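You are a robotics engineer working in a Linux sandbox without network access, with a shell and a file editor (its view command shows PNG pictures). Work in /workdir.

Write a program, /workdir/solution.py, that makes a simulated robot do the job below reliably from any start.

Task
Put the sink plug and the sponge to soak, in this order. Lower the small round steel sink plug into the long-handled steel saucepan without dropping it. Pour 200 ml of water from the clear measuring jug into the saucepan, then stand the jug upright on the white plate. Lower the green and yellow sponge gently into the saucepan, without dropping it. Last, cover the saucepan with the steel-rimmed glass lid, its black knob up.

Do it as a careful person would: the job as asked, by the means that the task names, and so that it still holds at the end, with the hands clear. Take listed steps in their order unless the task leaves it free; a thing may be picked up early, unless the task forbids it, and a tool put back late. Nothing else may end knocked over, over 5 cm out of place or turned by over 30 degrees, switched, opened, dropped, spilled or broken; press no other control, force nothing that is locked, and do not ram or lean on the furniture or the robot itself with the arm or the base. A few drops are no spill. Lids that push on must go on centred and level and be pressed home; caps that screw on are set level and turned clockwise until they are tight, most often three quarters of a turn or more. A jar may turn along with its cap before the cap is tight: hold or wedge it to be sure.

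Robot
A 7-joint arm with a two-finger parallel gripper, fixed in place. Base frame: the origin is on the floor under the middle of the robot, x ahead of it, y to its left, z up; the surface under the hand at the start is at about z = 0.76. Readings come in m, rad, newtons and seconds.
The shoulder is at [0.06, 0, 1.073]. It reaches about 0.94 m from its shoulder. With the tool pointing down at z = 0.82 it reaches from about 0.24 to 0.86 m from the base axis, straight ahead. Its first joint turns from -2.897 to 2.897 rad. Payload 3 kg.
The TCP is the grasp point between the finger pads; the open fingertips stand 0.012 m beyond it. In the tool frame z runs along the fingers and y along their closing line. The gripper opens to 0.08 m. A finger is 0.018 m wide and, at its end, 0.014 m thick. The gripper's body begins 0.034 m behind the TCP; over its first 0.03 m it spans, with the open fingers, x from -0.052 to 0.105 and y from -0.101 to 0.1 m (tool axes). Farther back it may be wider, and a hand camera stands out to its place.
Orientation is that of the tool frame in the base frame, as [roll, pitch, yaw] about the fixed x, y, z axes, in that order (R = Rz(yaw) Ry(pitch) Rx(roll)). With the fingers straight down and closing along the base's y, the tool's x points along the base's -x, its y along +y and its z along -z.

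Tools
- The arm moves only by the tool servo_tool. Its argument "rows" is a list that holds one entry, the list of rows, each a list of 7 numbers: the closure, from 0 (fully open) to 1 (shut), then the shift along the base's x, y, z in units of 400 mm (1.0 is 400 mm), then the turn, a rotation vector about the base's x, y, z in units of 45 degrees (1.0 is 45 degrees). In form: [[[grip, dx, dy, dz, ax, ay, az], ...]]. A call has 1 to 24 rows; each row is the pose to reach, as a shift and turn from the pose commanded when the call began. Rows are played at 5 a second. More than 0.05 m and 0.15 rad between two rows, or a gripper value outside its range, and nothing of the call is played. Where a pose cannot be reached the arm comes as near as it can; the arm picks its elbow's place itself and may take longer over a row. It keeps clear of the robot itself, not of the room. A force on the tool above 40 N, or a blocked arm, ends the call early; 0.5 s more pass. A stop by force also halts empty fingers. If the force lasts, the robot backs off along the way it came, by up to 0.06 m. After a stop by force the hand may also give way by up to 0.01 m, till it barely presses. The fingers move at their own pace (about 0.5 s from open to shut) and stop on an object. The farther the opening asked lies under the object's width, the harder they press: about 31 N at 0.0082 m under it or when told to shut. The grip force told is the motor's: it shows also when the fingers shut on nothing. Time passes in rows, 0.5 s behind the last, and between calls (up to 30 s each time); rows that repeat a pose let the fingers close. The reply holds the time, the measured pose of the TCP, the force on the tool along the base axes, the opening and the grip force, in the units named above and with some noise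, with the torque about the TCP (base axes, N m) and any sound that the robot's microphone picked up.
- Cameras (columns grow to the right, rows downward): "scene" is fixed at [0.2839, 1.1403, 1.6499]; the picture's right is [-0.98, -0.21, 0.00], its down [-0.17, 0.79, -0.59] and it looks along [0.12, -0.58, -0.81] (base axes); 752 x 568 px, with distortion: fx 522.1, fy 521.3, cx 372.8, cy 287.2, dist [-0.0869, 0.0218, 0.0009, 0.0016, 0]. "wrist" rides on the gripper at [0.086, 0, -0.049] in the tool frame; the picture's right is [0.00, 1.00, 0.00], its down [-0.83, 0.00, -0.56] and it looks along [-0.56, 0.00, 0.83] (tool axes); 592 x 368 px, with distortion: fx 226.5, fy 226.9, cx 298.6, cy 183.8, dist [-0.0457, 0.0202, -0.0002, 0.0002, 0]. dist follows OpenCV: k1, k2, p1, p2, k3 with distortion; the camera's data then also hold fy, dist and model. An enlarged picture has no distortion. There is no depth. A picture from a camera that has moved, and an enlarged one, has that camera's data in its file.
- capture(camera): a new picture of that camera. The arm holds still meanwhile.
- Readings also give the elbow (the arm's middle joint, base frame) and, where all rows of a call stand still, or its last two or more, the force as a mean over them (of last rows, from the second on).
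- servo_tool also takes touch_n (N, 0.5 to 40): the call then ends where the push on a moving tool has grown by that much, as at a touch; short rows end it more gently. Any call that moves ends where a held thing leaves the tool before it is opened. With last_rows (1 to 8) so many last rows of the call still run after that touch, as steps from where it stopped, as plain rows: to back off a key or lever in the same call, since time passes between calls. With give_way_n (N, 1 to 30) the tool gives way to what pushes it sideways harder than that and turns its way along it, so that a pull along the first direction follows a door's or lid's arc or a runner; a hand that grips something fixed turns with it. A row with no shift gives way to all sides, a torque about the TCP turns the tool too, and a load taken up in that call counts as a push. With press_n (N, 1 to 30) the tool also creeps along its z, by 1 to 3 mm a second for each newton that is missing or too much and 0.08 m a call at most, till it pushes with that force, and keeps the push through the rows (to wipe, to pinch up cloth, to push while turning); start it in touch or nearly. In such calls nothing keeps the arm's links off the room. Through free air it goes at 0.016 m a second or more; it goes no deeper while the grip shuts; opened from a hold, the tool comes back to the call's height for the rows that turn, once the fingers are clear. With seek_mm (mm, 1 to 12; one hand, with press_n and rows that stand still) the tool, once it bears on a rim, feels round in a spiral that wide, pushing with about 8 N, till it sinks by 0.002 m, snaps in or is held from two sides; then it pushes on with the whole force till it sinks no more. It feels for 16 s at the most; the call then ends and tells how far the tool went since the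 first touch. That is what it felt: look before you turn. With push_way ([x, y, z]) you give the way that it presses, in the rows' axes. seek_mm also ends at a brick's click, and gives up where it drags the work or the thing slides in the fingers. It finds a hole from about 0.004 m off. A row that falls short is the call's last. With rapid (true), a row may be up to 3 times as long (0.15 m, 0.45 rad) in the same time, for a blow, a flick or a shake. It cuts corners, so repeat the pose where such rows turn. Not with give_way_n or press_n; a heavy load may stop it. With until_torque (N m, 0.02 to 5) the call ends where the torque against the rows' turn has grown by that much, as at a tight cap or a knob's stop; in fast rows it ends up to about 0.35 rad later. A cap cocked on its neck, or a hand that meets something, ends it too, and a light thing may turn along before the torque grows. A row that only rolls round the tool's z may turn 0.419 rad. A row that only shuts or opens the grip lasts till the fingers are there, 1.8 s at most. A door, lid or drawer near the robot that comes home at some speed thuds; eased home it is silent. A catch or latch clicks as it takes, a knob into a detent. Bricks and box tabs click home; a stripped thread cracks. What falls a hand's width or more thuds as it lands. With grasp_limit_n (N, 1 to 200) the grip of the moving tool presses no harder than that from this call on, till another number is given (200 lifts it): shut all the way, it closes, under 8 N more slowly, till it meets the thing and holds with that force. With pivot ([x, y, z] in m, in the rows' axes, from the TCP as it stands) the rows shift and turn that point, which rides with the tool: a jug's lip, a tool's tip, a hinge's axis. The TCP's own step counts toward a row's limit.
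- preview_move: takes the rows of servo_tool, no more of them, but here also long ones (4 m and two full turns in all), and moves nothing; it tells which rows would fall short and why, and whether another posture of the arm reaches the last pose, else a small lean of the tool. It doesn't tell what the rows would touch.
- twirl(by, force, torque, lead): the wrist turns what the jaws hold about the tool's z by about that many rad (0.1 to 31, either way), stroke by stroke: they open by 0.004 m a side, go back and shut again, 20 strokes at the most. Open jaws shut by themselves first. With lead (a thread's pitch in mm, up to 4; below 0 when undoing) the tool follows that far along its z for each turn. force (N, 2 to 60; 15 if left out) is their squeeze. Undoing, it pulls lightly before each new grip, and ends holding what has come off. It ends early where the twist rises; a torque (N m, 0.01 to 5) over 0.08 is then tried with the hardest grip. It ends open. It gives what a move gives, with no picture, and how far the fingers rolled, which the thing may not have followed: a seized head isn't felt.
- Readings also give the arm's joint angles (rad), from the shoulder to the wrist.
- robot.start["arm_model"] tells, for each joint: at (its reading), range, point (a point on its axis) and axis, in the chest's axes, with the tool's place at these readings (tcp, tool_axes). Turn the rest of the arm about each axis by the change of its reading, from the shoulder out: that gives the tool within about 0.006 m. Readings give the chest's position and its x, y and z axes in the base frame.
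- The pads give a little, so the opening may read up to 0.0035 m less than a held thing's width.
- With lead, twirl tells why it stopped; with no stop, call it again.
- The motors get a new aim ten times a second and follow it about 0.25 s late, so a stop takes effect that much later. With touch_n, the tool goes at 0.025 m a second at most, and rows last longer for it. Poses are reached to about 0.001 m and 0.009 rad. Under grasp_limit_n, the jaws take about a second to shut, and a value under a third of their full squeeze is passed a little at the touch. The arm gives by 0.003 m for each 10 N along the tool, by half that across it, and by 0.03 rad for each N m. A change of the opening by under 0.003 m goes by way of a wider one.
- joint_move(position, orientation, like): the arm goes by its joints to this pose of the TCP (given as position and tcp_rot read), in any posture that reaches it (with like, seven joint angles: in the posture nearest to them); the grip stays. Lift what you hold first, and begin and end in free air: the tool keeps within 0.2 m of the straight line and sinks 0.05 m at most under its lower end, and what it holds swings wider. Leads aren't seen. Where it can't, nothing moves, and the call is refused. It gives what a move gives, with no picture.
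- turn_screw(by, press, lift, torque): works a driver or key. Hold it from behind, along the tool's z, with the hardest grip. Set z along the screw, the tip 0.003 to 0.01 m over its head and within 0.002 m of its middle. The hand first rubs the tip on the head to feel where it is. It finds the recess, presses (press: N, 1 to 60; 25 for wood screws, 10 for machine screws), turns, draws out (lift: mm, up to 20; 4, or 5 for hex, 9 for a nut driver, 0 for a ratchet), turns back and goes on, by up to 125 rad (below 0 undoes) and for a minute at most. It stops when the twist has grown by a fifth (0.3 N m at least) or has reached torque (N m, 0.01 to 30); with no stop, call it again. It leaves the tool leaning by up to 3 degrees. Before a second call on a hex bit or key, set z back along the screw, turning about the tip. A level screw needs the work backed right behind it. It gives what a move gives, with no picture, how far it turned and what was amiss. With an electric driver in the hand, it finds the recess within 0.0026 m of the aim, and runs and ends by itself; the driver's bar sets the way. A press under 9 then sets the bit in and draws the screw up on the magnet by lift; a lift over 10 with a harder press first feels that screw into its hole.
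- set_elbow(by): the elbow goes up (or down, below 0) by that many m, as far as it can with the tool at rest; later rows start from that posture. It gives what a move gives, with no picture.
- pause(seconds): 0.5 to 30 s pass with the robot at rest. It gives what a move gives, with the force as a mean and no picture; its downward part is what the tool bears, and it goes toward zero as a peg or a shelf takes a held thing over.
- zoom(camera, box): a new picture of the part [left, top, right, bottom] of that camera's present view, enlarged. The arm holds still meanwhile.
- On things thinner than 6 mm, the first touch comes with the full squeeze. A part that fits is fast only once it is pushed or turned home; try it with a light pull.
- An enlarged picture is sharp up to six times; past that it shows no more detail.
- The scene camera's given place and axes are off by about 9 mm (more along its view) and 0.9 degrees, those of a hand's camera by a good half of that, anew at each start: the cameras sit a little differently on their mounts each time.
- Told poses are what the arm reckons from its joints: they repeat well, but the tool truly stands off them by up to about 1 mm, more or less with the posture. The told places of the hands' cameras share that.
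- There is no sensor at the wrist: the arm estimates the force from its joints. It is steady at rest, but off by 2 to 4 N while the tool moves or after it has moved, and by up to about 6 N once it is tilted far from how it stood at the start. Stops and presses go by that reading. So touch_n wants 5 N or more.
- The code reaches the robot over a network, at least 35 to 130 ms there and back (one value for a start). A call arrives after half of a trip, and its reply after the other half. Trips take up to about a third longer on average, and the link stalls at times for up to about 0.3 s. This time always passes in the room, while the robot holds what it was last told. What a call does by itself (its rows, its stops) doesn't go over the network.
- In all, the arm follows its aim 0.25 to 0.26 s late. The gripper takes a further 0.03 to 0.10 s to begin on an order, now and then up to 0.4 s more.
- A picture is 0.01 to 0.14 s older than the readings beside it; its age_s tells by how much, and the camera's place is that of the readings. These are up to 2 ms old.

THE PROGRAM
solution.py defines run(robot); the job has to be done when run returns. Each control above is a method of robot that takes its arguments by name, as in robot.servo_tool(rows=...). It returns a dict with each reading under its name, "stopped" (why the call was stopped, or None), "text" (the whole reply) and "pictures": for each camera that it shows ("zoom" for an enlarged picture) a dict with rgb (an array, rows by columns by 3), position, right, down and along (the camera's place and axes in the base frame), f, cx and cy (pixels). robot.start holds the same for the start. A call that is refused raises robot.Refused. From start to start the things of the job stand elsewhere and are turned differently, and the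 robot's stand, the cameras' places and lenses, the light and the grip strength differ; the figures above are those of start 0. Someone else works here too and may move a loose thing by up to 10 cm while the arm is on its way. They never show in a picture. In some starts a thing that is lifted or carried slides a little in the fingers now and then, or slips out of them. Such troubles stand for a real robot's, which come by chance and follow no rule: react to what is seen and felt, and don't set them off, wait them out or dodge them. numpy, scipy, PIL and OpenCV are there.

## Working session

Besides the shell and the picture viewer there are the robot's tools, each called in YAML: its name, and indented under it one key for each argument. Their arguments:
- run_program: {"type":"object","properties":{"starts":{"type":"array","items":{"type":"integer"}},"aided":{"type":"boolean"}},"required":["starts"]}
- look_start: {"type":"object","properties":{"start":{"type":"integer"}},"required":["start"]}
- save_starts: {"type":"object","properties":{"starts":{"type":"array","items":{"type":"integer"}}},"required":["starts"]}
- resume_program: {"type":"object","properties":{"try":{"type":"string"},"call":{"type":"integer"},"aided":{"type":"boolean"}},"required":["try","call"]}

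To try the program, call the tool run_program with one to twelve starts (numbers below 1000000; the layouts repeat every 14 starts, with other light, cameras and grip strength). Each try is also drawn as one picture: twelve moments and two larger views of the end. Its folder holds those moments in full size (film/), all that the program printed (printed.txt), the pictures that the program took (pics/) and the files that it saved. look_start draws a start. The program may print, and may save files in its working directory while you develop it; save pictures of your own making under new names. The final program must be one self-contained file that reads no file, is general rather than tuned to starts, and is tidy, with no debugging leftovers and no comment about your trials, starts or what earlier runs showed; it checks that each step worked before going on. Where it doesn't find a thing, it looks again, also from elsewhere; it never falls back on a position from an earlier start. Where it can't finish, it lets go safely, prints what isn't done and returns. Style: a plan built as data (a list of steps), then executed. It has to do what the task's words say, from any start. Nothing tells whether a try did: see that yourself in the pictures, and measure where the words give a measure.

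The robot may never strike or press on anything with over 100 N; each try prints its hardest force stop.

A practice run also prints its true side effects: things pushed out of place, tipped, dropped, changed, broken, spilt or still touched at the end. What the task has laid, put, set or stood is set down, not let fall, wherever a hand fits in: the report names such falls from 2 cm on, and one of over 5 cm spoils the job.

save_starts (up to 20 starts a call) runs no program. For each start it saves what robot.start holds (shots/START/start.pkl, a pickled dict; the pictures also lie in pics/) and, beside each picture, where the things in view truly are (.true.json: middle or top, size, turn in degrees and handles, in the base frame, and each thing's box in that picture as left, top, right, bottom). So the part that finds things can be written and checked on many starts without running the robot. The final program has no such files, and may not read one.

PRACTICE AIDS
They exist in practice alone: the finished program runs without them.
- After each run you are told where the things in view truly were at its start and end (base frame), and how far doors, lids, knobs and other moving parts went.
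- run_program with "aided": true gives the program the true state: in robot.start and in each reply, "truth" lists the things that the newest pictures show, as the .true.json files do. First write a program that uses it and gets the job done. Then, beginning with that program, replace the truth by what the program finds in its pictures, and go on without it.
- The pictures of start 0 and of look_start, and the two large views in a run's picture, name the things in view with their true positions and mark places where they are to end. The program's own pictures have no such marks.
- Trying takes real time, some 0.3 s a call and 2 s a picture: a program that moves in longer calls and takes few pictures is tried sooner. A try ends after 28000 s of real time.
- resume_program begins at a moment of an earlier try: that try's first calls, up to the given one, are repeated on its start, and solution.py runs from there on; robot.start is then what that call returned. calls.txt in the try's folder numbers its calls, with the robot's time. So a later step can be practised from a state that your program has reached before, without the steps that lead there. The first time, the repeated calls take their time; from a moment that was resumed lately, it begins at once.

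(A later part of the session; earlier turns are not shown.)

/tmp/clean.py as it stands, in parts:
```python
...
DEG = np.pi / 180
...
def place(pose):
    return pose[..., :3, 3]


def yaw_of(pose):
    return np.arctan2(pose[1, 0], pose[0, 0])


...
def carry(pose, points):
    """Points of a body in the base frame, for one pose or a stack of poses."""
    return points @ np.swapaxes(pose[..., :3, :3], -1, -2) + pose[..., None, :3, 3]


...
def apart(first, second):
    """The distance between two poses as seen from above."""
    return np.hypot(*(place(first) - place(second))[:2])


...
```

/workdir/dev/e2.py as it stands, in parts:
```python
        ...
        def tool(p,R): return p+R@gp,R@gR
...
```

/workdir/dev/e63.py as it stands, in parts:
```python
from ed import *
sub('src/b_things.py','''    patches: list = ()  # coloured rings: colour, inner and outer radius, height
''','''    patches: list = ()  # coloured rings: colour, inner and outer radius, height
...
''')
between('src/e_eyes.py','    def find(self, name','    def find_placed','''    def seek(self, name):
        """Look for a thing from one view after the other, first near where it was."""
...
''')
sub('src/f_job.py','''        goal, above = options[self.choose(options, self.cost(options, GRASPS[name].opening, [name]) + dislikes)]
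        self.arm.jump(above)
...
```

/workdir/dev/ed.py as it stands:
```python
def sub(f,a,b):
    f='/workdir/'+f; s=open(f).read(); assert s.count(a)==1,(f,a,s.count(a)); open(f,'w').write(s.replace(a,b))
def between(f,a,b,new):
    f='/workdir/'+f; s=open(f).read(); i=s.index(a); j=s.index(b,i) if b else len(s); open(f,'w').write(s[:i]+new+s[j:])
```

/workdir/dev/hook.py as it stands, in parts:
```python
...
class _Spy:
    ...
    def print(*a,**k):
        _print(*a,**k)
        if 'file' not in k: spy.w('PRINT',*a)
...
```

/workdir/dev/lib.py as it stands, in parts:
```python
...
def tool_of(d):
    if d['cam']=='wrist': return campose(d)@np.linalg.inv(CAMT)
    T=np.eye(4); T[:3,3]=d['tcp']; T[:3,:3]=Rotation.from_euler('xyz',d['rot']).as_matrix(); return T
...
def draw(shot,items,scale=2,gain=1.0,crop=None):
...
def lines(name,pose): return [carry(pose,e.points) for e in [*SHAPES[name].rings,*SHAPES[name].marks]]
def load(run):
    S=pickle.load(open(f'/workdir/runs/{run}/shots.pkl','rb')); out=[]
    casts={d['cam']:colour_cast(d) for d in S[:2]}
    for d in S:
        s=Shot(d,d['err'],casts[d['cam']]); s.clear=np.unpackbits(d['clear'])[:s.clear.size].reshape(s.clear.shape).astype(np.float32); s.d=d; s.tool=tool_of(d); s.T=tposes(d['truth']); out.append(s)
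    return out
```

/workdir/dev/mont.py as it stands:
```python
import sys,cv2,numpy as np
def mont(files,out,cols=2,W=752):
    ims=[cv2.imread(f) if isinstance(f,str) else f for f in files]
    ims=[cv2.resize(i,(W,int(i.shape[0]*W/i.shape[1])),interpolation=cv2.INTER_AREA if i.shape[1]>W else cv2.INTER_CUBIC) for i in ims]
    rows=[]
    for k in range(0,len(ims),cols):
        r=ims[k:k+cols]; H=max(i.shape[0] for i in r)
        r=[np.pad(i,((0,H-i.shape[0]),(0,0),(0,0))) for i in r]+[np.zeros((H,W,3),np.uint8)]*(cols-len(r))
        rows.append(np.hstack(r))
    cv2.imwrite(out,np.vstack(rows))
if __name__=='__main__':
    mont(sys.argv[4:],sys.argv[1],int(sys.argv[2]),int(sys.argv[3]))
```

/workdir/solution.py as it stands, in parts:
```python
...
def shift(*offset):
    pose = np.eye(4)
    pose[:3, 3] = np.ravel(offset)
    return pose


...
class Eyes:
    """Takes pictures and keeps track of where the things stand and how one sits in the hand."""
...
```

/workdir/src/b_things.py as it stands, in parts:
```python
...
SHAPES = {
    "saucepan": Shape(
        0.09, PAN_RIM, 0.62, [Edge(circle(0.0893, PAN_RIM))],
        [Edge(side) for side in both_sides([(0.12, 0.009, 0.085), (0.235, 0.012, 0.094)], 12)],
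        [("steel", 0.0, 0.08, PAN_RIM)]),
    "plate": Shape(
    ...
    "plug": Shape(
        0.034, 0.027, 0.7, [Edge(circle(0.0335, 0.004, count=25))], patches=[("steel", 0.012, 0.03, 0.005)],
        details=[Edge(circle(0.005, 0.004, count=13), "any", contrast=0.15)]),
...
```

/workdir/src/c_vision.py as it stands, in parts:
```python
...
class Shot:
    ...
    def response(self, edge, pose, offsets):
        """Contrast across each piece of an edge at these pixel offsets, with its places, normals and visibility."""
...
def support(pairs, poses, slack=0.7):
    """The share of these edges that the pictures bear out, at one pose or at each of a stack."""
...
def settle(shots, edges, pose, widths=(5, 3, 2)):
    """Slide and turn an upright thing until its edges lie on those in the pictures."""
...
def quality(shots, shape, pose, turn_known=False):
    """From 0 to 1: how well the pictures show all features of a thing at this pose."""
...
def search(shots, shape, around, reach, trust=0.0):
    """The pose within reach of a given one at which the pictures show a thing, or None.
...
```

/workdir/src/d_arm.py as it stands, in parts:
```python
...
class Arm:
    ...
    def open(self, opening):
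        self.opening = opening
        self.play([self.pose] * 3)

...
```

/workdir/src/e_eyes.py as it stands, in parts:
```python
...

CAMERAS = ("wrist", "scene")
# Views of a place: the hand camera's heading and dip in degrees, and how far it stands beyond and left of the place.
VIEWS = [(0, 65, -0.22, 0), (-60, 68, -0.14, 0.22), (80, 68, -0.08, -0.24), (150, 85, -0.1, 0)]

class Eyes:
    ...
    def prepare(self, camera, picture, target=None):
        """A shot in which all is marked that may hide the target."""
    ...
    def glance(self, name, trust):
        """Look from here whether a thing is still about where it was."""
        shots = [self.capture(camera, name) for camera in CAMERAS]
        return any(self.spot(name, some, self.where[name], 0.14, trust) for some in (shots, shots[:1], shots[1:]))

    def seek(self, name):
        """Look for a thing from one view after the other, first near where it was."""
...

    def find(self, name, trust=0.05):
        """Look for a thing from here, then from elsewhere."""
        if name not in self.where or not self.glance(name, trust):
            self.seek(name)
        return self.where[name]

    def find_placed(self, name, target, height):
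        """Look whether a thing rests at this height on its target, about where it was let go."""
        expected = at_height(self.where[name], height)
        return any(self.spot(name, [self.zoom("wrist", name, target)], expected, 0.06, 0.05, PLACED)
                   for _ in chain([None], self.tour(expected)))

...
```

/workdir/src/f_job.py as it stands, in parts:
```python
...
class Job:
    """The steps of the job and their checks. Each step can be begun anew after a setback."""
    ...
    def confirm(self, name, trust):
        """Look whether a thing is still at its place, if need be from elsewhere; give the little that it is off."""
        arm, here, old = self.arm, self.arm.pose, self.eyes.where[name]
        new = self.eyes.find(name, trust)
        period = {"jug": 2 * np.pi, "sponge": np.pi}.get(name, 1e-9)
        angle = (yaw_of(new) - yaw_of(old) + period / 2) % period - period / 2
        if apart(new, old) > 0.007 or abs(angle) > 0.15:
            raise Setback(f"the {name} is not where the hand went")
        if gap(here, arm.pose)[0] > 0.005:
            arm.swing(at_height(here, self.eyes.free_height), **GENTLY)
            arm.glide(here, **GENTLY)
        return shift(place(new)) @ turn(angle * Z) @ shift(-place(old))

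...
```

View /workdir/view/a.png

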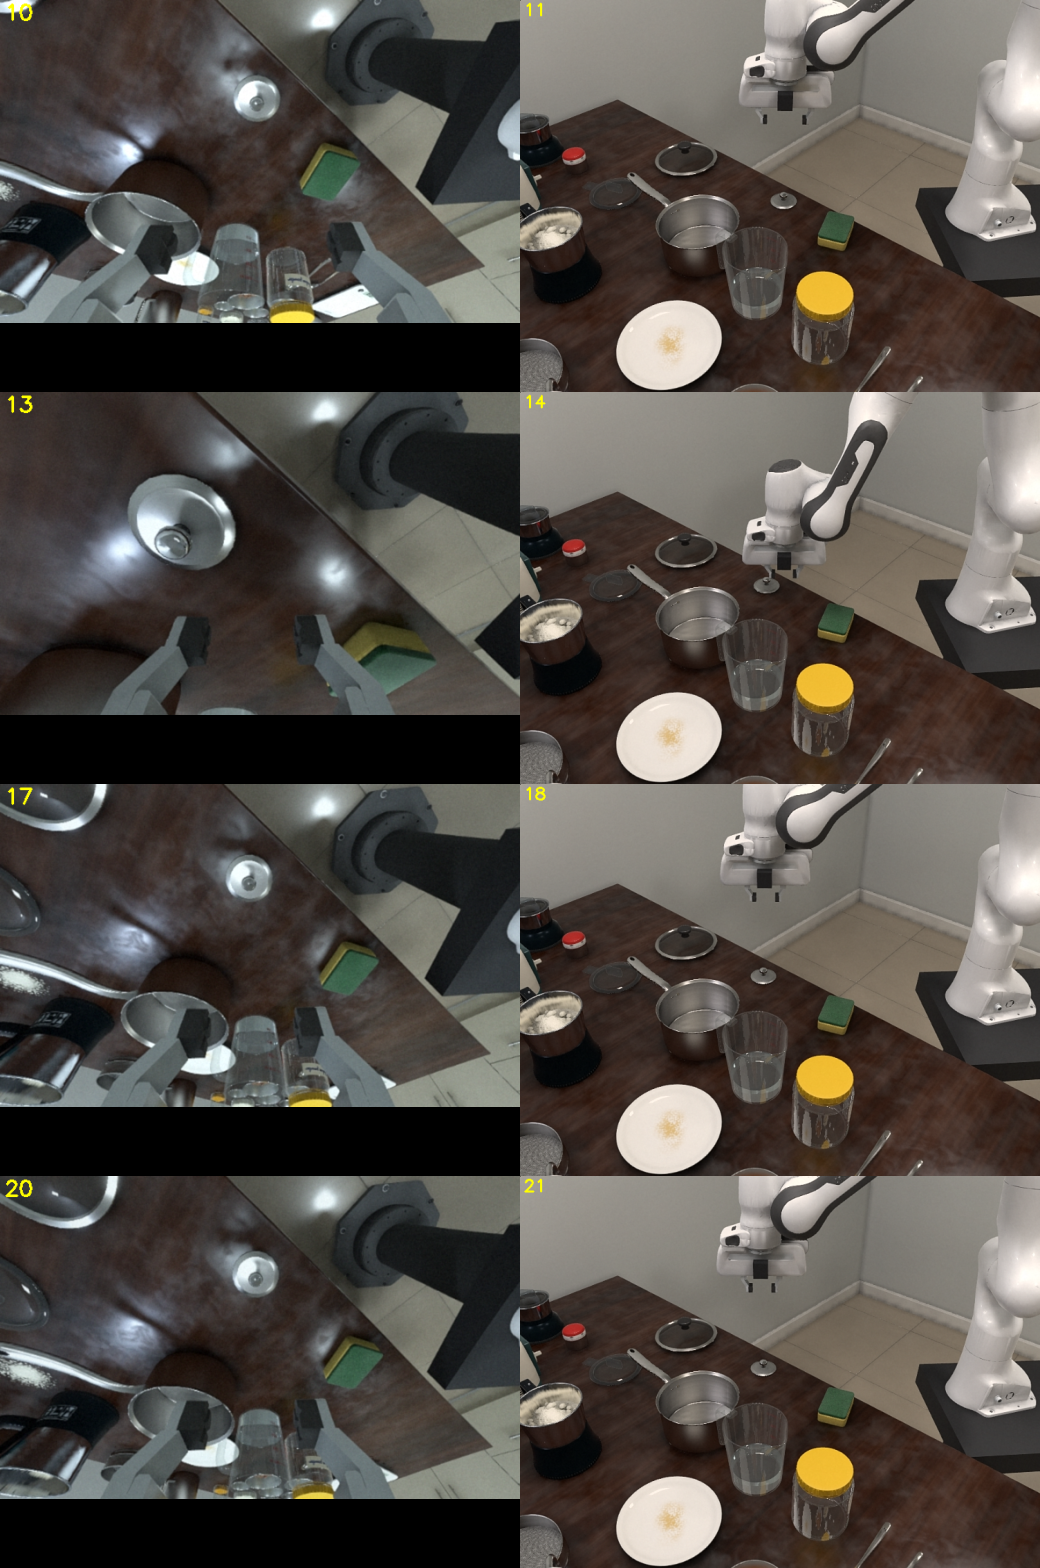

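```bash
cd /workdir/dev && cat > t65.py <<'EOF'
from lib import *
import lib
S=load('046_start3016'); T=S[23].T['saucepan']; old=S[23].d['where']['saucepan']
def pic(n):
    f=glob.glob(f'/workdir/runs/045_start3016/pics/{n:03d}_*.json')[0]
    d={k:np.array(v) if isinstance(v,list) else v for k,v in json.load(open(f)).items()}; d['rgb']=cv2.imread(f[:-4]+'png')[...,::-1].copy(); d['cam']=f.split('_')[-1][:-5]; return d
from types import SimpleNamespace as NS
st=pickle.load(open('/workdir/shots/3016/start.pkl','rb')); job=Job(NS(start=st)); e=job.eyes
e.errors['wrist'][:]=S[23].error; e.errors['scene'][:]=S[24].error; e.where=dict(S[23].d['where']); e.held='jug'; e.seat=S[23].d['seat']
ims=[]; _best=best; sh=SHAPES['saucepan']
for a in (51,58,65):
    w,s=pic(a),pic(a+1); tool=tool_of(w); print('tool',place(tool).round(3).tolist())
    job.arm.reading=dict(st,position=place(tool),tcp_rot=Rotation.from_matrix(tool[:3,:3]).as_euler('xyz'),grip_width=S[23].d['width']); job.arm.reading['joint angles']=S[23].d['q']
    shots=[e.prepare('wrist',w,'saucepan'),e.prepare('scene',s,'saucepan')]; got=None
    for some in (shots,shots[:1],shots[1:]):
        seen=[]; lib.best=lambda o:(seen.extend(o[1:]),_best(o))[1]; r=search(some,sh,old,.14,.05)
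        print(a,len(some),[('%.2f'%q,((place(p)-place(T))[:2]*1000).round().tolist(),'%.0f'%(yaw_of(p)/DEG),'ring %.2f'%support(product(some,sh.rings),p),'vis %.2f'%np.mean([x.response(sh.rings[0],p,np.zeros(1))[3].mean() for x in some])) for q,p in seen if q>.45])
        if got is None: got=r
    old=got if got is not None else old
    ims+=[draw(x,lines('saucepan',old),3,crop=1.7) for x in shots]
mont(ims,'/workdir/view/a.png',2,480)
EOF
rm -f ../view/a.png; python t65.py
```

```text
tool [0.534, 0.489, 1.052]
51 2 [('0.52', [2.0, -2.0], '0', 'ring 0.30', 'vis 0.60'), ('0.50', [6.0, -8.0], '2', 'ring 0.30', 'vis 0.61'), ('0.46', [-47.0, 19.0], '-7', 'ring 0.28', 'vis 0.56'), ('0.45', [3.0, -32.0], '9', 'ring 0.27', 'vis 0.61')]
51 1 [('0.48', [5.0, -6.0], '2', 'ring 0.25', 'vis 1.00'), ('0.45', [7.0, -9.0], '3', 'ring 0.26', 'vis 1.00'), ('0.45', [-47.0, 19.0], '-7', 'ring 0.28', 'vis 1.00')]
51 1 [('0.66', [-1.0, 1.0], '-1', 'ring 0.56', 'vis 0.25'), ('0.53', [-63.0, 180.0], '-52', 'ring 0.85', 'vis 0.88'), ('0.71', [5.0, -29.0], '9', 'ring 0.65', 'vis 0.21'), ('0.67', [-1.0, 1.0], '-1', 'ring 0.56', 'vis 0.25')]
tool [0.536, 0.46, 1.051]
58 2 [('0.47', [5.0, -26.0], '7', 'ring 0.24', 'vis 0.72'), ('0.57', [1.0, -0.0], '-1', 'ring 0.40', 'vis 0.78'), ('0.48', [-43.0, -7.0], '1', 'ring 0.27', 'vis 0.61'), ('0.47', [14.0, -34.0], '10', 'ring 0.29', 'vis 0.71')]
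58 1 [('0.46', [-52.0, 109.0], '93', 'ring 0.35', 'vis 0.88'), ('0.47', [-47.0, 6.0], '-4', 'ring 0.28', 'vis 1.00')]
58 1 [('0.56', [-1.0, -10.0], '2', 'ring 0.41', 'vis 0.56'), ('0.84', [0.0, -0.0], '-1', 'ring 0.80', 'vis 0.56')]
tool [0.532, 0.49, 1.051]
65 2 [('0.63', [3.0, -3.0], '0', 'ring 0.45', 'vis 0.61'), ('0.60', [3.0, -3.0], '0', 'ring 0.45', 'vis 0.61')]
65 1 [('0.60', [3.0, -3.0], '1', 'ring 0.41', 'vis 1.00'), ('0.55', [3.0, -3.0], '1', 'ring 0.41', 'vis 1.00'), ('0.46', [-49.0, 111.0], '62', 'ring 0.43', 'vis 1.00')]
65 1 [('0.60', [0.0, -1.0], '-0', 'ring 0.46', 'vis 0.23'), ('0.76', [2.0, -19.0], '5', 'ring 0.71', 'vis 0.23'), ('0.60', [0.0, -1.0], '-1', 'ring 0.47', 'vis 0.23')]
```

```bash
cd /workdir/dev && cat > e65.py <<'EOF'
from ed import *
between('src/e_eyes.py','    def find(self, name','    def find_placed','''    def find(self, name, trust=0.05):
        """Look for a thing from here, and from elsewhere if it is not seen or seems moved behind what is held."""
        old = self.where.get(name)
        if old is None or not self.glance(name, trust) or (self.held and apart(self.where[name], old) > UNMOVED):
            self.seek(name)
        return self.where[name]

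''')
sub('src/e_eyes.py','CAMERAS = ("wrist", "scene")\n','CAMERAS = ("wrist", "scene")\nUNMOVED = 0.007  # two sightings of a thing at rest differ by less\n')
sub('src/f_job.py','apart(new, old) > 0.007 or','apart(new, old) > UNMOVED or')
EOF
python e65.py
cat > t66.py <<'EOF'
from lib import *
import lib
S=load('046_start3016'); sh=SHAPES['plug']
for idx in ([0],[1],[2],[3],[4],[2,1],[3,1],[4,1],[5,6],[5],[6],[7,8],[7],[8]):
    some=[S[i] for i in idx]; p=settle(some,sh.edges,S[5].T['plug'])
    print(idx,'q %.2f'%quality(some,sh,p),['%.2f'%support(product(some,[e]),p) for e in (*sh.rings,*sh.details)],'vis',[x.response(sh.rings[0],p,np.zeros(1))[3].mean().round(2).item() for x in some])
mont([draw(S[i],lines('plug',p)+[carry(p,sh.details[0].points)],6,crop=1.6) for i in range(9)],'/workdir/view/a.png',5,260)
EOF
rm -f ../view/a.png; python t66.py
```

```text
[0] q 0.84 ['0.96', '0.77'] vis [1.0]
[1] q 0.56 ['0.42', '0.74'] vis [1.0]
[2] q 0.85 ['0.93', '0.80'] vis [1.0]
[3] q 0.94 ['0.96', '0.92'] vis [1.0]
[4] q 0.86 ['0.83', '0.84'] vis [1.0]
[2, 1] q 0.61 ['0.46', '0.87'] vis [1.0, 1.0]
[3, 1] q 0.75 ['0.66', '0.91'] vis [1.0, 1.0]
[4, 1] q 0.71 ['0.61', '0.80'] vis [1.0, 1.0]
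[5, 6] q 0.65 ['0.51', '0.87'] vis [1.0, 1.0]
[5] q 0.84 ['0.81', '0.84'] vis [1.0]
[6] q 0.56 ['0.41', '0.76'] vis [1.0]
[7, 8] q 0.74 ['0.67', '0.83'] vis [1.0, 0.42]
[7] q 0.84 ['0.81', '0.83'] vis [1.0]
[8] q 0.19 ['0.33', '0.00'] vis [0.42]
```

View /workdir/view/a.png

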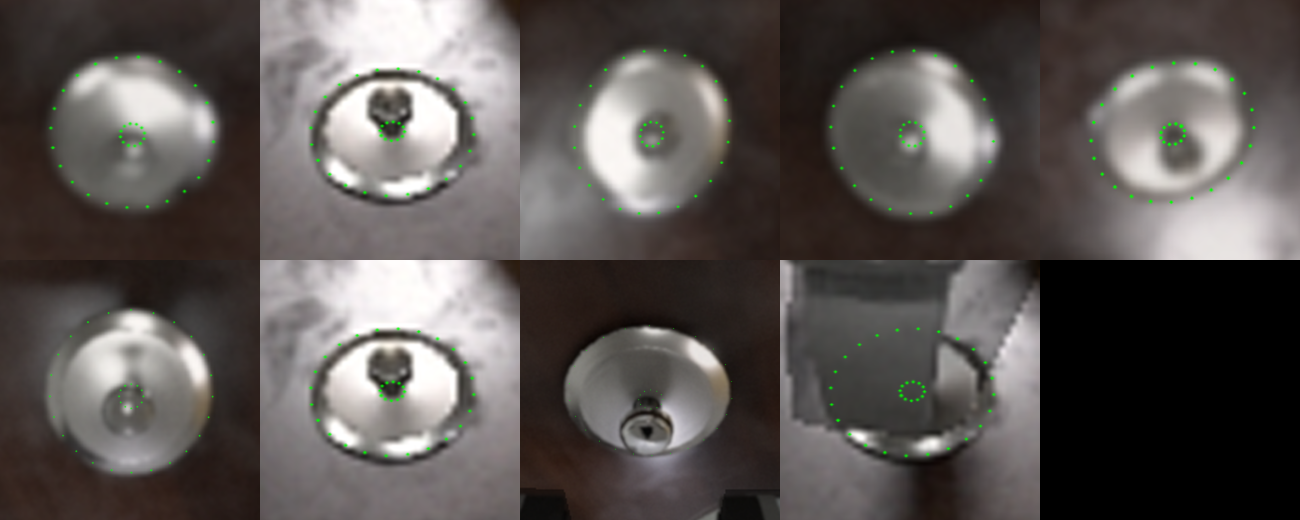

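```bash
cd /workdir/dev && python - <<'EOF'
from ed import *
sub('src/b_things.py','0.034, 0.027, 0.7, ','0.034, 0.027, 0.67, ')
EOF
cat > false.py <<'EOF'


_glance=Eyes.glance; _done=set()
def _g(self,name,trust):
    r=_glance(self,name,trust)
    if self.held and trust<0.1 and (self.held,name) not in _done:
        _done.add((self.held,name)); self.where[name]=shift(0.02,-0.025,0)@self.where[name]; print('FALSE',self.held,name); return True
    return r
Eyes.glance=_g
EOF
cd ..; cat src/*.py dev/false.py dev/hook.py > solution.py
```

```text
(no output)
```

run_program:
  starts: [3016,3018,3019,3022]
  aided: true

```text
start 3016: the program ran to its end; ended at 249 s after 153 calls; force stops 0; side effects: none; picture: runs/047_start3016/film.png
truly, at the start (base frame, m): plug middle [0.232, 0.488, 0.773], turned -80.0 degrees; saucepan middle [0.483, 0.6, 0.809], turned 0.0 degrees; measuring jug middle [0.225, 0.62, 0.832], turned 0.0 degrees; side plate middle [0.284, 0.824, 0.77], turned -106.0 degrees; sponge middle [0.051, 0.476, 0.776]; saucepan lid middle [0.678, 0.395, 0.789], turned -93.0 degrees; storage jar lid middle [0.055, 0.615, 0.894], turned 12.0 degrees; storage jar middle [0.055, 0.615, 0.829], turned 12.0 degrees
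truly, at the end (base frame, m): saucepan middle [0.483, 0.6, 0.809], turned 0.0 degrees; measuring jug middle [0.285, 0.807, 0.839], turned -90.0 degrees; side plate middle [0.284, 0.824, 0.77], turned -106.0 degrees; sponge middle [0.4, 0.593, 0.797]; saucepan lid middle [0.399, 0.599, 0.875], turned -62.0 degrees; storage jar lid middle [0.055, 0.615, 0.894], turned 12.0 degrees; big grinder jar middle [0.577, 0.85, 0.833], turned 0.0 degrees; storage jar middle [0.055, 0.615, 0.829], turned 12.0 degrees
truly, parts that move: kitchen scale tare button slides from 0 (shut) to 2 (open) mm: -0 at the start, -0 to -0 on the way, -0 at the end; dial turns from 0 (shut) to 355 (open) degrees: 0 at the start, 0 to 0 on the way, 0 at the end; mixer speed dial turns from 0 (shut) to 120 (open) degrees: 0 at the start, 0 to 0 on the way, 0 at the end; mixer pulse button slides from 0 (shut) to 4 (open) mm: -0 at the start, -0 to -0 on the way, -0 at the end
FALSE plug saucepan
The jug holds about 303 ml.
FALSE jug saucepan
Poured about 197 ml.
FALSE jug plate
FALSE sponge saucepan
FALSE lid saucepan
All steps are done.

start 3018: the program ran to its end; ended at 249 s after 153 calls; force stops 0; side effects: none; picture: runs/047_start3018/film.png
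truly, at the start (base frame, m): plug middle [0.348, -0.471, 0.773], turned 23.0 degrees; saucepan middle [0.6, -0.433, 0.809], turned -90.0 degrees; measuring jug middle [0.62, -0.175, 0.832], turned -90.0 degrees; side plate middle [0.811, -0.235, 0.77], turned 92.0 degrees; sponge middle [0.314, -0.225, 0.776]; saucepan lid middle [0.352, -0.754, 0.789], turned 4.0 degrees
truly, at the end (base frame, m): plug middle [0.56, -0.329, 0.778], turned 40.0 degrees; saucepan middle [0.6, -0.433, 0.809], turned -90.0 degrees; measuring jug middle [0.801, -0.246, 0.839], turned -130.0 degrees; side plate middle [0.811, -0.235, 0.77], turned 92.0 degrees; sponge middle [0.592, -0.35, 0.797]; saucepan lid middle [0.6, -0.35, 0.875], turned 39.0 degrees; storage jar lid middle [0.615, -0.005, 0.894], turned -78.0 degrees; big grinder jar middle [0.85, -0.527, 0.833], turned -90.0 degrees; storage jar middle [0.615, -0.005, 0.829], turned -78.0 degrees
truly, parts that move: dial turns from 0 (shut) to 355 (open) degrees: 0 at the start, 0 to 0 on the way, 0 at the end; mixer speed dial turns from 0 (shut) to 120 (open) degrees: 0 at the start, 0 to 0 on the way, 0 at the end; mixer pulse button slides from 0 (shut) to 4 (open) mm: -0 at the start, -0 to -0 on the way, -0 at the end
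FALSE plug saucepan
The jug holds about 295 ml.
FALSE jug saucepan
Poured about 198 ml.
FALSE jug plate
FALSE sponge saucepan
FALSE lid saucepan
All steps are done.

start 3019: the program ran to its end; ended at 259 s after 164 calls; force stops 0; side effects: none; picture: runs/047_start3019/film.png
truly, at the start (base frame, m): plug middle [0.546, -0.065, 0.773], turned -149.0 degrees; saucepan middle [0.801, 0.047, 0.809], turned -45.0 degrees; measuring jug middle [0.633, 0.244, 0.832], turned -45.0 degrees; side plate middle [0.783, 0.359, 0.77], turned -41.0 degrees; sponge middle [0.433, 0.071, 0.776]; saucepan lid middle [0.815, -0.276, 0.789], turned -41.0 degrees; storage jar lid middle [0.509, 0.361, 0.894], turned -33.0 degrees; storage jar middle [0.509, 0.361, 0.829], turned -33.0 degrees
truly, at the end (base frame, m): plug middle [0.7, 0.089, 0.778], turned -123.0 degrees; saucepan middle [0.801, 0.047, 0.809], turned -45.0 degrees; measuring jug middle [0.781, 0.344, 0.839], turned -100.0 degrees; side plate middle [0.783, 0.359, 0.77], turned -41.0 degrees; sponge middle [0.738, 0.1, 0.797]; saucepan lid middle [0.744, 0.106, 0.875], turned -17.0 degrees; storage jar lid middle [0.509, 0.361, 0.894], turned -33.0 degrees; big grinder jar middle [1.044, 0.158, 0.833], turned -45.0 degrees; storage jar middle [0.509, 0.361, 0.829], turned -33.0 degrees
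truly, parts that move: dial turns from 0 (shut) to 355 (open) degrees: 0 at the start, 0 to 0 on the way, 0 at the end; mixer speed dial turns from 0 (shut) to 120 (open) degrees: 0 at the start, 0 to 0 on the way, 0 at the end; mixer pulse button slides from 0 (shut) to 4 (open) mm: -0 at the start, -0 to -0 on the way, -0 at the end
Setback in 'lower the plug into the saucepan': the plug is not where the hand went.
Setback in 'lower the plug into the saucepan': the plug is not where the hand went.
FALSE plug saucepan
The jug holds about 301 ml.
FALSE jug saucepan
Poured about 202 ml.
FALSE jug plate
FALSE sponge saucepan
FALSE lid saucepan
All steps are done.

start 3022: the program ran to its end; ended at 265 s after 165 calls; force stops 0; side effects: none; picture: runs/047_start3022/film.png
truly, at the start (base frame, m): plug middle [0.307, 0.496, 0.773], turned 111.0 degrees; saucepan middle [0.433, 0.65, 0.809], turned 0.0 degrees; measuring jug middle [0.175, 0.67, 0.832], turned 0.0 degrees; side plate middle [0.2, 0.89, 0.77], turned 0.0 degrees; sponge middle [-0.009, 0.403, 0.776]; saucepan lid middle [0.752, 0.411, 0.789], turned 90.0 degrees; storage jar lid middle [0.005, 0.665, 0.894], turned 12.0 degrees; storage jar middle [0.005, 0.665, 0.829], turned 12.0 degrees
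truly, at the end (base frame, m): plug middle [0.329, 0.609, 0.778], turned -170.0 degrees; saucepan middle [0.433, 0.65, 0.809], turned 0.0 degrees; measuring jug middle [0.194, 0.876, 0.839], turned -103.0 degrees; side plate middle [0.2, 0.89, 0.77], turned 0.0 degrees; sponge middle [0.35, 0.642, 0.797]; saucepan lid middle [0.35, 0.649, 0.876], turned 131.0 degrees; storage jar lid middle [0.005, 0.665, 0.894], turned 12.0 degrees; big grinder jar middle [0.527, 0.9, 0.833], turned 0.0 degrees; storage jar middle [0.005, 0.665, 0.829], turned 12.0 degrees
truly, parts that move: kitchen scale tare button slides from 0 (shut) to 2 (open) mm: -0 at the start, -0 to -0 on the way, -0 at the end; dial turns from 0 (shut) to 355 (open) degrees: 0 at the start, 0 to 0 on the way, 0 at the end; mixer speed dial turns from 0 (shut) to 120 (open) degrees: 0 at the start, 0 to 0 on the way, 0 at the end; small grinder jar beater turns from 0 (shut) to 360 (open) degrees: -0 at the start, -0 to -0 on the way, -0 at the end; mixer pulse button slides from 0 (shut) to 4 (open) mm: -0 at the start, -0 to -0 on the way, -0 at the end
Setback in 'lower the plug into the saucepan': the plug is not where the hand went.
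Setback in 'lower the plug into the saucepan': the plug is not where the hand went.
FALSE plug saucepan
The jug holds about 295 ml.
FALSE jug saucepan
Poured about 198 ml.
FALSE jug plate
FALSE sponge saucepan
FALSE lid saucepan
All steps are done.
```

```bash
cd /workdir && cat dev/weigh2.py; cat dev/scales.py; cat src/*.py dev/weigh2.py dev/hook.py > solution.py
```

```text
# ======== practice only: weigh the jug before and after the pour
def weigh(job):
    arm,eyes=job.arm,job.eyes
    pan=eyes.where['saucepan']; y0=np.round(yaw_of(pan)/(15*DEG))*15*DEG
    goal=standing(place(pan),y0)@standing((-0.70,0.095),-40*DEG,0.0185)
    arm.swing(at_height(goal,CARRY)@np.linalg.inv(eyes.seat),**GENTLY)
    job.set_down(goal); arm.open(0.044); arm.pause(2)
    eyes.capture('wrist'); eyes.robot.shots[-1]['note']='scale'
    back=eyes.first_pose@np.linalg.inv(arm.pose)
    u,v=eyes.first['wrist'].project(carry(back@standing(place(pan),y0),np.array([[-0.70,-0.016,0.018]])))[0]
    u,v=np.clip(u,80,510),np.clip(v,50,316)
    cv2.imwrite(f'scale{job.n}.png',eyes.robot.zoom(camera='wrist',box=[int(u-80),int(v-50),int(u+80),int(v+50)])['pictures']['zoom']['rgb'][...,::-1]); job.n+=1
    arm.shut(200); arm.glide(shift(0.15*Z)@arm.pose,**GENTLY)
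Job.n=1
PLAN=[PLAN[0],PLAN[2],PLAN[3],Step('weigh the poured jug',lambda j:(j.take_jug(),weigh(j)),lambda j:j.n>1),PLAN[4],PLAN[-1]]
import sys,cv2,os,numpy as np
sys.path.insert(0,'/workdir/dev')
from mont import mont
ims=[]
for r in sys.argv[1:]:
    for k in(0,1):
        f=f'/workdir/runs/{r}/scale{k}.png'
        if not os.path.exists(f): continue
        im=cv2.imread(f); h,w=im.shape[:2]; im=cv2.warpAffine(im,cv2.getRotationMatrix2D((w/2,h/2),235,1),(w,h)); cv2.putText(im,f'{r[9:]} {k}',(5,60),0,2,(0,0,255),4); ims.append(im)
mont(ims,'/workdir/view/a.png',6,260)
```

run_program:
  starts: [3024,3026,3028,3030,3032,3034,3036]
  aided: true

```text
start 3024: the program ran to its end; ended at 176 s after 89 calls; force stops 0; side effects: none; picture: runs/048_start3024/film.png
truly, at the start (base frame, m): plug middle [0.554, 0.335, 0.773], turned -164.0 degrees; saucepan middle [0.483, 0.6, 0.809], turned 0.0 degrees; measuring jug middle [0.171, 0.427, 0.832], turned 133.0 degrees; side plate middle [0.25, 0.84, 0.77], turned 0.0 degrees; sponge middle [0.443, 0.371, 0.776]; saucepan lid middle [0.753, 0.366, 0.789], turned -99.0 degrees; storage jar lid middle [0.055, 0.615, 0.894], turned 12.0 degrees; storage jar middle [0.055, 0.615, 0.829], turned 12.0 degrees; teaspoon middle [-0.12, 0.625, 0.767], turned 87.0 degrees; spoon middle [-0.055, 0.635, 0.769], turned 94.0 degrees; kitchen scale tare button middle [-0.245, 0.584, 0.779], slid to -0.0 (shut 0.0, open 0.002); cashew bowl middle [-0.09, 0.775, 0.78], turned 0.0 degrees
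truly, at the end (base frame, m): plug middle [0.554, 0.335, 0.773], turned -164.0 degrees; saucepan middle [0.483, 0.6, 0.809], turned 0.0 degrees; measuring jug middle [0.252, 0.825, 0.839], turned -91.0 degrees; side plate middle [0.25, 0.84, 0.77], turned 0.0 degrees; sponge middle [0.443, 0.371, 0.776]; saucepan lid middle [0.753, 0.366, 0.789], turned -99.0 degrees; storage jar lid middle [0.055, 0.615, 0.894], turned 12.0 degrees; storage jar middle [0.055, 0.615, 0.829], turned 12.0 degrees; almond bowl middle [0.03, 0.815, 0.783], turned 0.0 degrees; steel milk jug middle [0.209, 1.034, 0.828], turned 150.0 degrees; cardamom bowl middle [0.035, 0.925, 0.774], turned 0.0 degrees; big grinder jar middle [0.577, 0.85, 0.833], turned 0.0 degrees; spice pot lid middle [0.04, 1.045, 0.844], turned 0.0 degrees; flour sieve middle [0.365, 1.035, 0.784], turned 0.0 degrees
truly, parts that move: kitchen scale tare button slides from 0 (shut) to 2 (open) mm: -0 at the start, -0 to -0 on the way, -0 at the end
The jug holds about 298 ml.
Poured about 198 ml.
All steps are done.

start 3026: the program ran to its end; ended at 155 s after 82 calls; force stops 0; side effects: none; picture: runs/048_start3026/film.png
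truly, at the start (base frame, m): plug middle [0.238, 0.295, 0.773], turned -5.0 degrees; saucepan middle [0.533, 0.55, 0.809], turned 0.0 degrees; measuring jug middle [0.275, 0.57, 0.832], turned 0.0 degrees; side plate middle [0.34, 0.76, 0.77], turned 179.0 degrees; sponge middle [0.133, 0.393, 0.776]; saucepan lid middle [0.863, 0.319, 0.789], turned -141.0 degrees; storage jar lid middle [0.105, 0.565, 0.894], turned 12.0 degrees; storage jar middle [0.105, 0.565, 0.829], turned 12.0 degrees; kitchen scale tare button middle [-0.195, 0.534, 0.779], slid to -0.0 (shut 0.0, open 0.002); teaspoon middle [-0.07, 0.575, 0.767], turned 87.0 degrees; spoon middle [-0.005, 0.585, 0.769], turned 94.0 degrees
truly, at the end (base frame, m): plug middle [0.238, 0.295, 0.773], turned -5.0 degrees; saucepan middle [0.533, 0.55, 0.809], turned 0.0 degrees; measuring jug middle [0.344, 0.743, 0.839], turned -88.0 degrees; side plate middle [0.34, 0.76, 0.77], turned 179.0 degrees; sponge middle [0.133, 0.393, 0.776]; saucepan lid middle [0.863, 0.319, 0.789], turned -141.0 degrees; storage jar lid middle [0.105, 0.565, 0.894], turned 12.0 degrees; storage jar middle [0.105, 0.565, 0.829], turned 12.0 degrees; big grinder jar middle [0.627, 0.8, 0.833], turned 0.0 degrees; almond bowl middle [0.08, 0.765, 0.783], turned 0.0 degrees; steel milk jug middle [0.259, 0.984, 0.828], turned 150.0 degrees; flour sieve middle [0.415, 0.985, 0.784], turned 0.0 degrees
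truly, parts that move: kitchen scale tare button slides from 0 (shut) to 2 (open) mm: -0 at the start, -0 to -0 on the way, -0 at the end
The jug holds about 298 ml.
Poured about 197 ml.
All steps are done.

start 3028: the program ran to its end; ended at 156 s after 81 calls; force stops 0; side effects: none; picture: runs/048_start3028/film.png
truly, at the start (base frame, m): plug middle [0.465, 0.402, 0.773], turned 24.0 degrees; saucepan middle [0.483, 0.55, 0.809], turned 0.0 degrees; measuring jug middle [0.197, 0.556, 0.832], turned -96.0 degrees; side plate middle [0.297, 0.773, 0.77], turned -88.0 degrees; sponge middle [0.27, 0.391, 0.776]; saucepan lid middle [0.641, 0.318, 0.789], turned -179.0 degrees; storage jar lid middle [0.055, 0.565, 0.894], turned 12.0 degrees; storage jar middle [0.055, 0.565, 0.829], turned 12.0 degrees
truly, at the end (base frame, m): plug middle [0.465, 0.402, 0.773], turned 24.0 degrees; saucepan middle [0.483, 0.55, 0.809], turned 0.0 degrees; measuring jug middle [0.292, 0.756, 0.839], turned -94.0 degrees; side plate middle [0.297, 0.773, 0.77], turned -88.0 degrees; sponge middle [0.27, 0.391, 0.776]; saucepan lid middle [0.641, 0.318, 0.789], turned -179.0 degrees; storage jar lid middle [0.055, 0.565, 0.894], turned 12.0 degrees; storage jar middle [0.055, 0.565, 0.829], turned 12.0 degrees; big grinder jar middle [0.577, 0.8, 0.833], turned 0.0 degrees; steel milk jug middle [0.209, 0.984, 0.828], turned 150.0 degrees; almond bowl middle [0.03, 0.765, 0.783], turned 0.0 degrees; flour sieve middle [0.365, 0.985, 0.784], turned 0.0 degrees
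truly, parts that move: kitchen scale tare button slides from 0 (shut) to 2 (open) mm: -0 at the start, -0 to -0 on the way, -0 at the end; big grinder jar lid pin slides from 0 (shut) to 3 (open) mm: -0 at the start, -0 to -0 on the way, -0 at the end
The jug holds about 297 ml.
Poured about 200 ml.
All steps are done.

start 3030: the program ran to its end; ended at 157 s after 82 calls; force stops 0; side effects: none; picture: runs/048_start3030/film.png
truly, at the start (base frame, m): plug middle [0.232, 0.488, 0.773], turned -80.0 degrees; saucepan middle [0.483, 0.6, 0.809], turned 0.0 degrees; measuring jug middle [0.225, 0.62, 0.832], turned 0.0 degrees; side plate middle [0.284, 0.824, 0.77], turned -106.0 degrees; sponge middle [0.051, 0.476, 0.776]; saucepan lid middle [0.678, 0.395, 0.789], turned -93.0 degrees; storage jar lid middle [0.055, 0.615, 0.894], turned 12.0 degrees; storage jar middle [0.055, 0.615, 0.829], turned 12.0 degrees
truly, at the end (base frame, m): plug middle [0.232, 0.488, 0.773], turned -80.0 degrees; saucepan middle [0.483, 0.6, 0.809], turned 0.0 degrees; measuring jug middle [0.287, 0.808, 0.839], turned -79.0 degrees; side plate middle [0.284, 0.824, 0.77], turned -106.0 degrees; sponge middle [0.051, 0.476, 0.776]; saucepan lid middle [0.678, 0.395, 0.789], turned -93.0 degrees; storage jar lid middle [0.055, 0.615, 0.894], turned 12.0 degrees; storage jar middle [0.055, 0.615, 0.829], turned 12.0 degrees; big grinder jar middle [0.577, 0.85, 0.833], turned 0.0 degrees; steel milk jug middle [0.209, 1.034, 0.828], turned 150.0 degrees; almond bowl middle [0.03, 0.815, 0.783], turned 0.0 degrees; flour sieve middle [0.365, 1.035, 0.784], turned 0.0 degrees
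truly, parts that move: kitchen scale tare button slides from 0 (shut) to 2 (open) mm: -0 at the start, -0 to -0 on the way, -0 at the end
The jug holds about 298 ml.
Poured about 198 ml.
All steps are done.

start 3032: the program ran to its end; ended at 154 s after 82 calls; force stops 0; side effects: none; picture: runs/048_start3032/film.png
truly, at the start (base frame, m): plug middle [0.348, -0.471, 0.773], turned 23.0 degrees; saucepan middle [0.6, -0.433, 0.809], turned -90.0 degrees; measuring jug middle [0.62, -0.175, 0.832], turned -90.0 degrees; side plate middle [0.811, -0.235, 0.77], turned 92.0 degrees; sponge middle [0.314, -0.225, 0.776]; saucepan lid middle [0.352, -0.754, 0.789], turned 4.0 degrees; storage jar lid middle [0.615, -0.005, 0.894], turned -78.0 degrees; storage jar middle [0.615, -0.005, 0.829], turned -78.0 degrees
truly, at the end (base frame, m): plug middle [0.348, -0.471, 0.773], turned 23.0 degrees; saucepan middle [0.6, -0.433, 0.809], turned -90.0 degrees; measuring jug middle [0.795, -0.233, 0.839], turned 179.0 degrees; side plate middle [0.811, -0.235, 0.77], turned 92.0 degrees; sponge middle [0.314, -0.225, 0.776]; saucepan lid middle [0.352, -0.754, 0.789], turned 4.0 degrees; storage jar lid middle [0.615, -0.005, 0.894], turned -78.0 degrees; storage jar middle [0.615, -0.005, 0.829], turned -78.0 degrees; big grinder jar middle [0.85, -0.527, 0.833], turned -90.0 degrees; almond bowl middle [0.815, 0.02, 0.783], turned -90.0 degrees; steel milk jug middle [1.034, -0.16, 0.828], turned 60.0 degrees; flour sieve middle [1.035, -0.315, 0.784], turned -90.0 degrees
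truly, parts that move: kitchen scale tare button slides from 0 (shut) to 2 (open) mm: -0 at the start, -0 to -0 on the way, -0 at the end
The jug holds about 300 ml.
Poured about 199 ml.
All steps are done.

start 3034: the program ran to its end; ended at 151 s after 76 calls; force stops 0; side effects: none; picture: runs/048_start3034/film.png
truly, at the start (base frame, m): plug middle [0.523, -0.018, 0.773], turned -67.0 degrees; saucepan middle [0.731, 0.118, 0.809], turned -45.0 degrees; measuring jug middle [0.51, 0.289, 0.832], turned -125.0 degrees; side plate middle [0.702, 0.47, 0.77], turned -137.0 degrees; sponge middle [0.293, 0.228, 0.776]; saucepan lid middle [0.845, -0.26, 0.789], turned 135.0 degrees
truly, at the end (base frame, m): plug middle [0.523, -0.018, 0.773], turned -67.0 degrees; saucepan middle [0.731, 0.118, 0.809], turned -45.0 degrees; measuring jug middle [0.696, 0.456, 0.839], turned -120.0 degrees; side plate middle [0.702, 0.47, 0.77], turned -137.0 degrees; sponge middle [0.293, 0.228, 0.776]; storage jar lid middle [0.438, 0.431, 0.894], turned -33.0 degrees; storage jar middle [0.438, 0.431, 0.829], turned -33.0 degrees; almond bowl middle [0.562, 0.59, 0.783], turned -45.0 degrees; steel milk jug middle [0.844, 0.618, 0.828], turned 105.0 degrees; cardamom bowl middle [0.643, 0.665, 0.774], turned -45.0 degrees; spice pot lid middle [0.732, 0.746, 0.844], turned -45.0 degrees; big grinder jar middle [0.973, 0.229, 0.833], turned -45.0 degrees; flour sieve middle [0.955, 0.509, 0.784], turned -45.0 degrees
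truly, parts that move: kitchen scale tare button slides from 0 (shut) to 2 (open) mm: -0 at the start, -0 to -0 on the way, -0 at the end
The jug holds about 300 ml.
Poured about 194 ml.
All steps are done.

start 3036: the program ran to its end; ended at 163 s after 87 calls; force stops 0; side effects: none; picture: runs/048_start3036/film.png
truly, at the start (base frame, m): plug middle [0.307, 0.496, 0.773], turned 111.0 degrees; saucepan middle [0.433, 0.65, 0.809], turned 0.0 degrees; measuring jug middle [0.175, 0.67, 0.832], turned 0.0 degrees; side plate middle [0.2, 0.89, 0.77], turned 0.0 degrees; sponge middle [-0.009, 0.403, 0.776]; saucepan lid middle [0.752, 0.411, 0.789], turned 90.0 degrees; storage jar lid middle [0.005, 0.665, 0.894], turned 12.0 degrees
truly, at the end (base frame, m): plug middle [0.307, 0.496, 0.773], turned 111.0 degrees; saucepan middle [0.433, 0.65, 0.809], turned 0.0 degrees; measuring jug middle [0.202, 0.874, 0.839], turned -91.0 degrees; side plate middle [0.2, 0.89, 0.77], turned 0.0 degrees; sponge middle [-0.009, 0.403, 0.776]; saucepan lid middle [0.752, 0.411, 0.789], turned 90.0 degrees; storage jar lid middle [0.005, 0.665, 0.894], turned 12.0 degrees; storage jar middle [0.005, 0.665, 0.829], turned 12.0 degrees; almond bowl middle [-0.02, 0.865, 0.783], turned 0.0 degrees; steel milk jug middle [0.159, 1.084, 0.828], turned 150.0 degrees; cardamom bowl middle [-0.015, 0.975, 0.774], turned 0.0 degrees; big grinder jar middle [0.527, 0.9, 0.833], turned 0.0 degrees; spice pot lid middle [-0.01, 1.095, 0.844], turned 0.0 degrees; flour sieve middle [0.315, 1.085, 0.784], turned 0.0 degrees
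truly, parts that move: kitchen scale tare button slides from 0 (shut) to 2 (open) mm: -0 at the start, -0 to -0 on the way, -0 at the end
The jug holds about 296 ml.
Poured about 198 ml.
All steps are done.
```

```bash
cd /workdir && rm -f view/a.png && sed -i 's/,6,260)/,4,340)/' dev/scales.py && python dev/scales.py $(cd runs; ls -d 048_*) && cat src/*.py > solution.py
```

```text
(no output)
```

View /workdir/view/a.png

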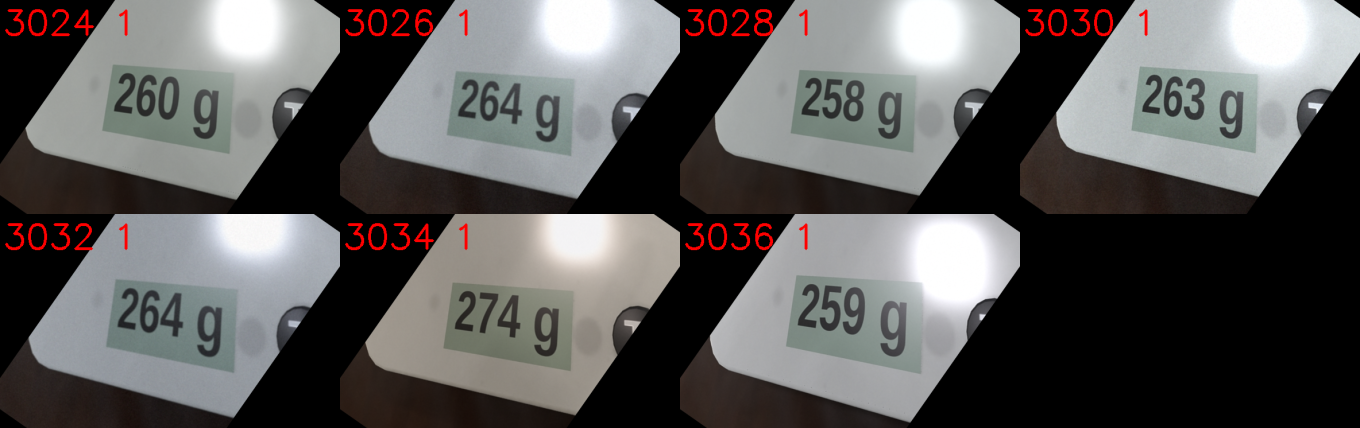

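```bash
cd /workdir && for r in runs/048_*; do echo $r; grep "read_tilt\|^sight_held" $r/log.txt | sed -e 's/<[^>]*yaw [-0-9.]* tilt \([0-9.]*\)> grip.*true yaw [-0-9.]*/mine \1 true/' | sed -e 's/\[[0-9]*s\]//; s/sight_held () -> None//; s/read_tilt () -> [0-9.]*/ =>/' | tr -d '\n' | sed 's/ ml/ ml\n/g' | cut -c1-200 | head -5; echo; done
```

```text
runs/048_start3024
 0.62 sh12 mine 1.5 true tilt 2  0.62 sh16 mine 55.0 true tilt 55  0.60 sh20 mine 69.1 true tilt 69  => 69.2 deg 149 ml
  0.64 sh23 mine 71.7 true tilt 71  => 71.6 deg 113 ml
  0.67 sh26 mine 72.4 true tilt 72  => 72.0 deg 107 ml
  0.68 sh29 mine 72.6 true tilt 72  => 72.5 deg 100 ml
  0.62 sh32 mine 1.4 true tilt 1  0.64 sh35 mine 0.3 true tilt 1 

runs/048_start3026
 0.65 sh12 mine 0.5 true tilt 0  0.53 sh16 mine 53.9 true tilt 54  0.61 sh20 mine 70.0 true tilt 69  => 69.7 deg 141 ml
  0.60 sh23 mine 71.4 true tilt 72  => 72.1 deg 106 ml
  0.61 sh26 mine 71.6 true tilt 72  => 72.4 deg 101 ml
  0.68 sh29 mine 0.8 true tilt 0  0.43 sh32 mine 1.0 true tilt 1 

runs/048_start3028
 0.58 sh12 mine 2.2 true tilt 2  0.57 sh16 mine 53.3 true tilt 55  0.56 sh20 mine 69.8 true tilt 70  => 70.0 deg 135 ml
  0.45 sh23 mine 72.0 true tilt 72  => 72.0 deg 107 ml
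  0.48 sh26 mine 72.5 true tilt 72  => 72.7 deg 97 ml
  0.65 sh29 mine 0.5 true tilt 0  0.73 sh32 mine 0.8 true tilt 1 

runs/048_start3030
 0.58 sh12 mine 6.4 true tilt 6  0.57 sh16 mine 53.8 true tilt 53  0.53 sh20 mine 68.5 true tilt 68  => 69.0 deg 152 ml
  0.63 sh23 mine 71.5 true tilt 71  => 71.1 deg 119 ml
  0.60 sh26 mine 72.5 true tilt 72  => 72.5 deg 100 ml
  0.64 sh29 mine 1.0 true tilt 0  0.51 sh32 mine 1.1 true tilt 1 

runs/048_start3032
 0.70 sh12 mine 1.1 true tilt 1  0.57 sh16 mine 55.4 true tilt 55  0.55 sh20 mine 68.9 true tilt 69  => 69.2 deg 149 ml
  0.51 sh23 mine 71.9 true tilt 72  => 72.0 deg 107 ml
  0.50 sh26 mine 72.0 true tilt 72  => 72.4 deg 101 ml
  0.76 sh29 mine 0.3 true tilt 0  0.65 sh32 mine 0.4 true tilt 1 

runs/048_start3034
 0.54 sh12 mine 0.6 true tilt 0  0.54 sh16 mine 54.0 true tilt 54  0.52 sh20 mine 68.8 true tilt 68  => 68.8 deg 156 ml
  0.47 sh23 mine 72.1 true tilt 71  => 72.1 deg 106 ml
  0.59 sh26 mine 0.5 true tilt 1  0.49 sh29 mine 1.2 true tilt 1 

runs/048_start3036
 0.62 sh12 mine 0.6 true tilt 0  0.64 sh16 mine 55.1 true tilt 54  0.79 sh20 mine 68.9 true tilt 68  => 68.5 deg 161 ml
  0.76 sh23 mine 72.3 true tilt 71  => 71.8 deg 110 ml
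  0.86 sh26 mine 73.0 true tilt 72  => 72.1 deg 105 ml
  0.89 sh29 mine 73.0 true tilt 72  => 72.6 deg 98 ml
  0.69 sh32 mine 0.5 true tilt 0  0.43 sh35 mine 0.2 true tilt 0 
```

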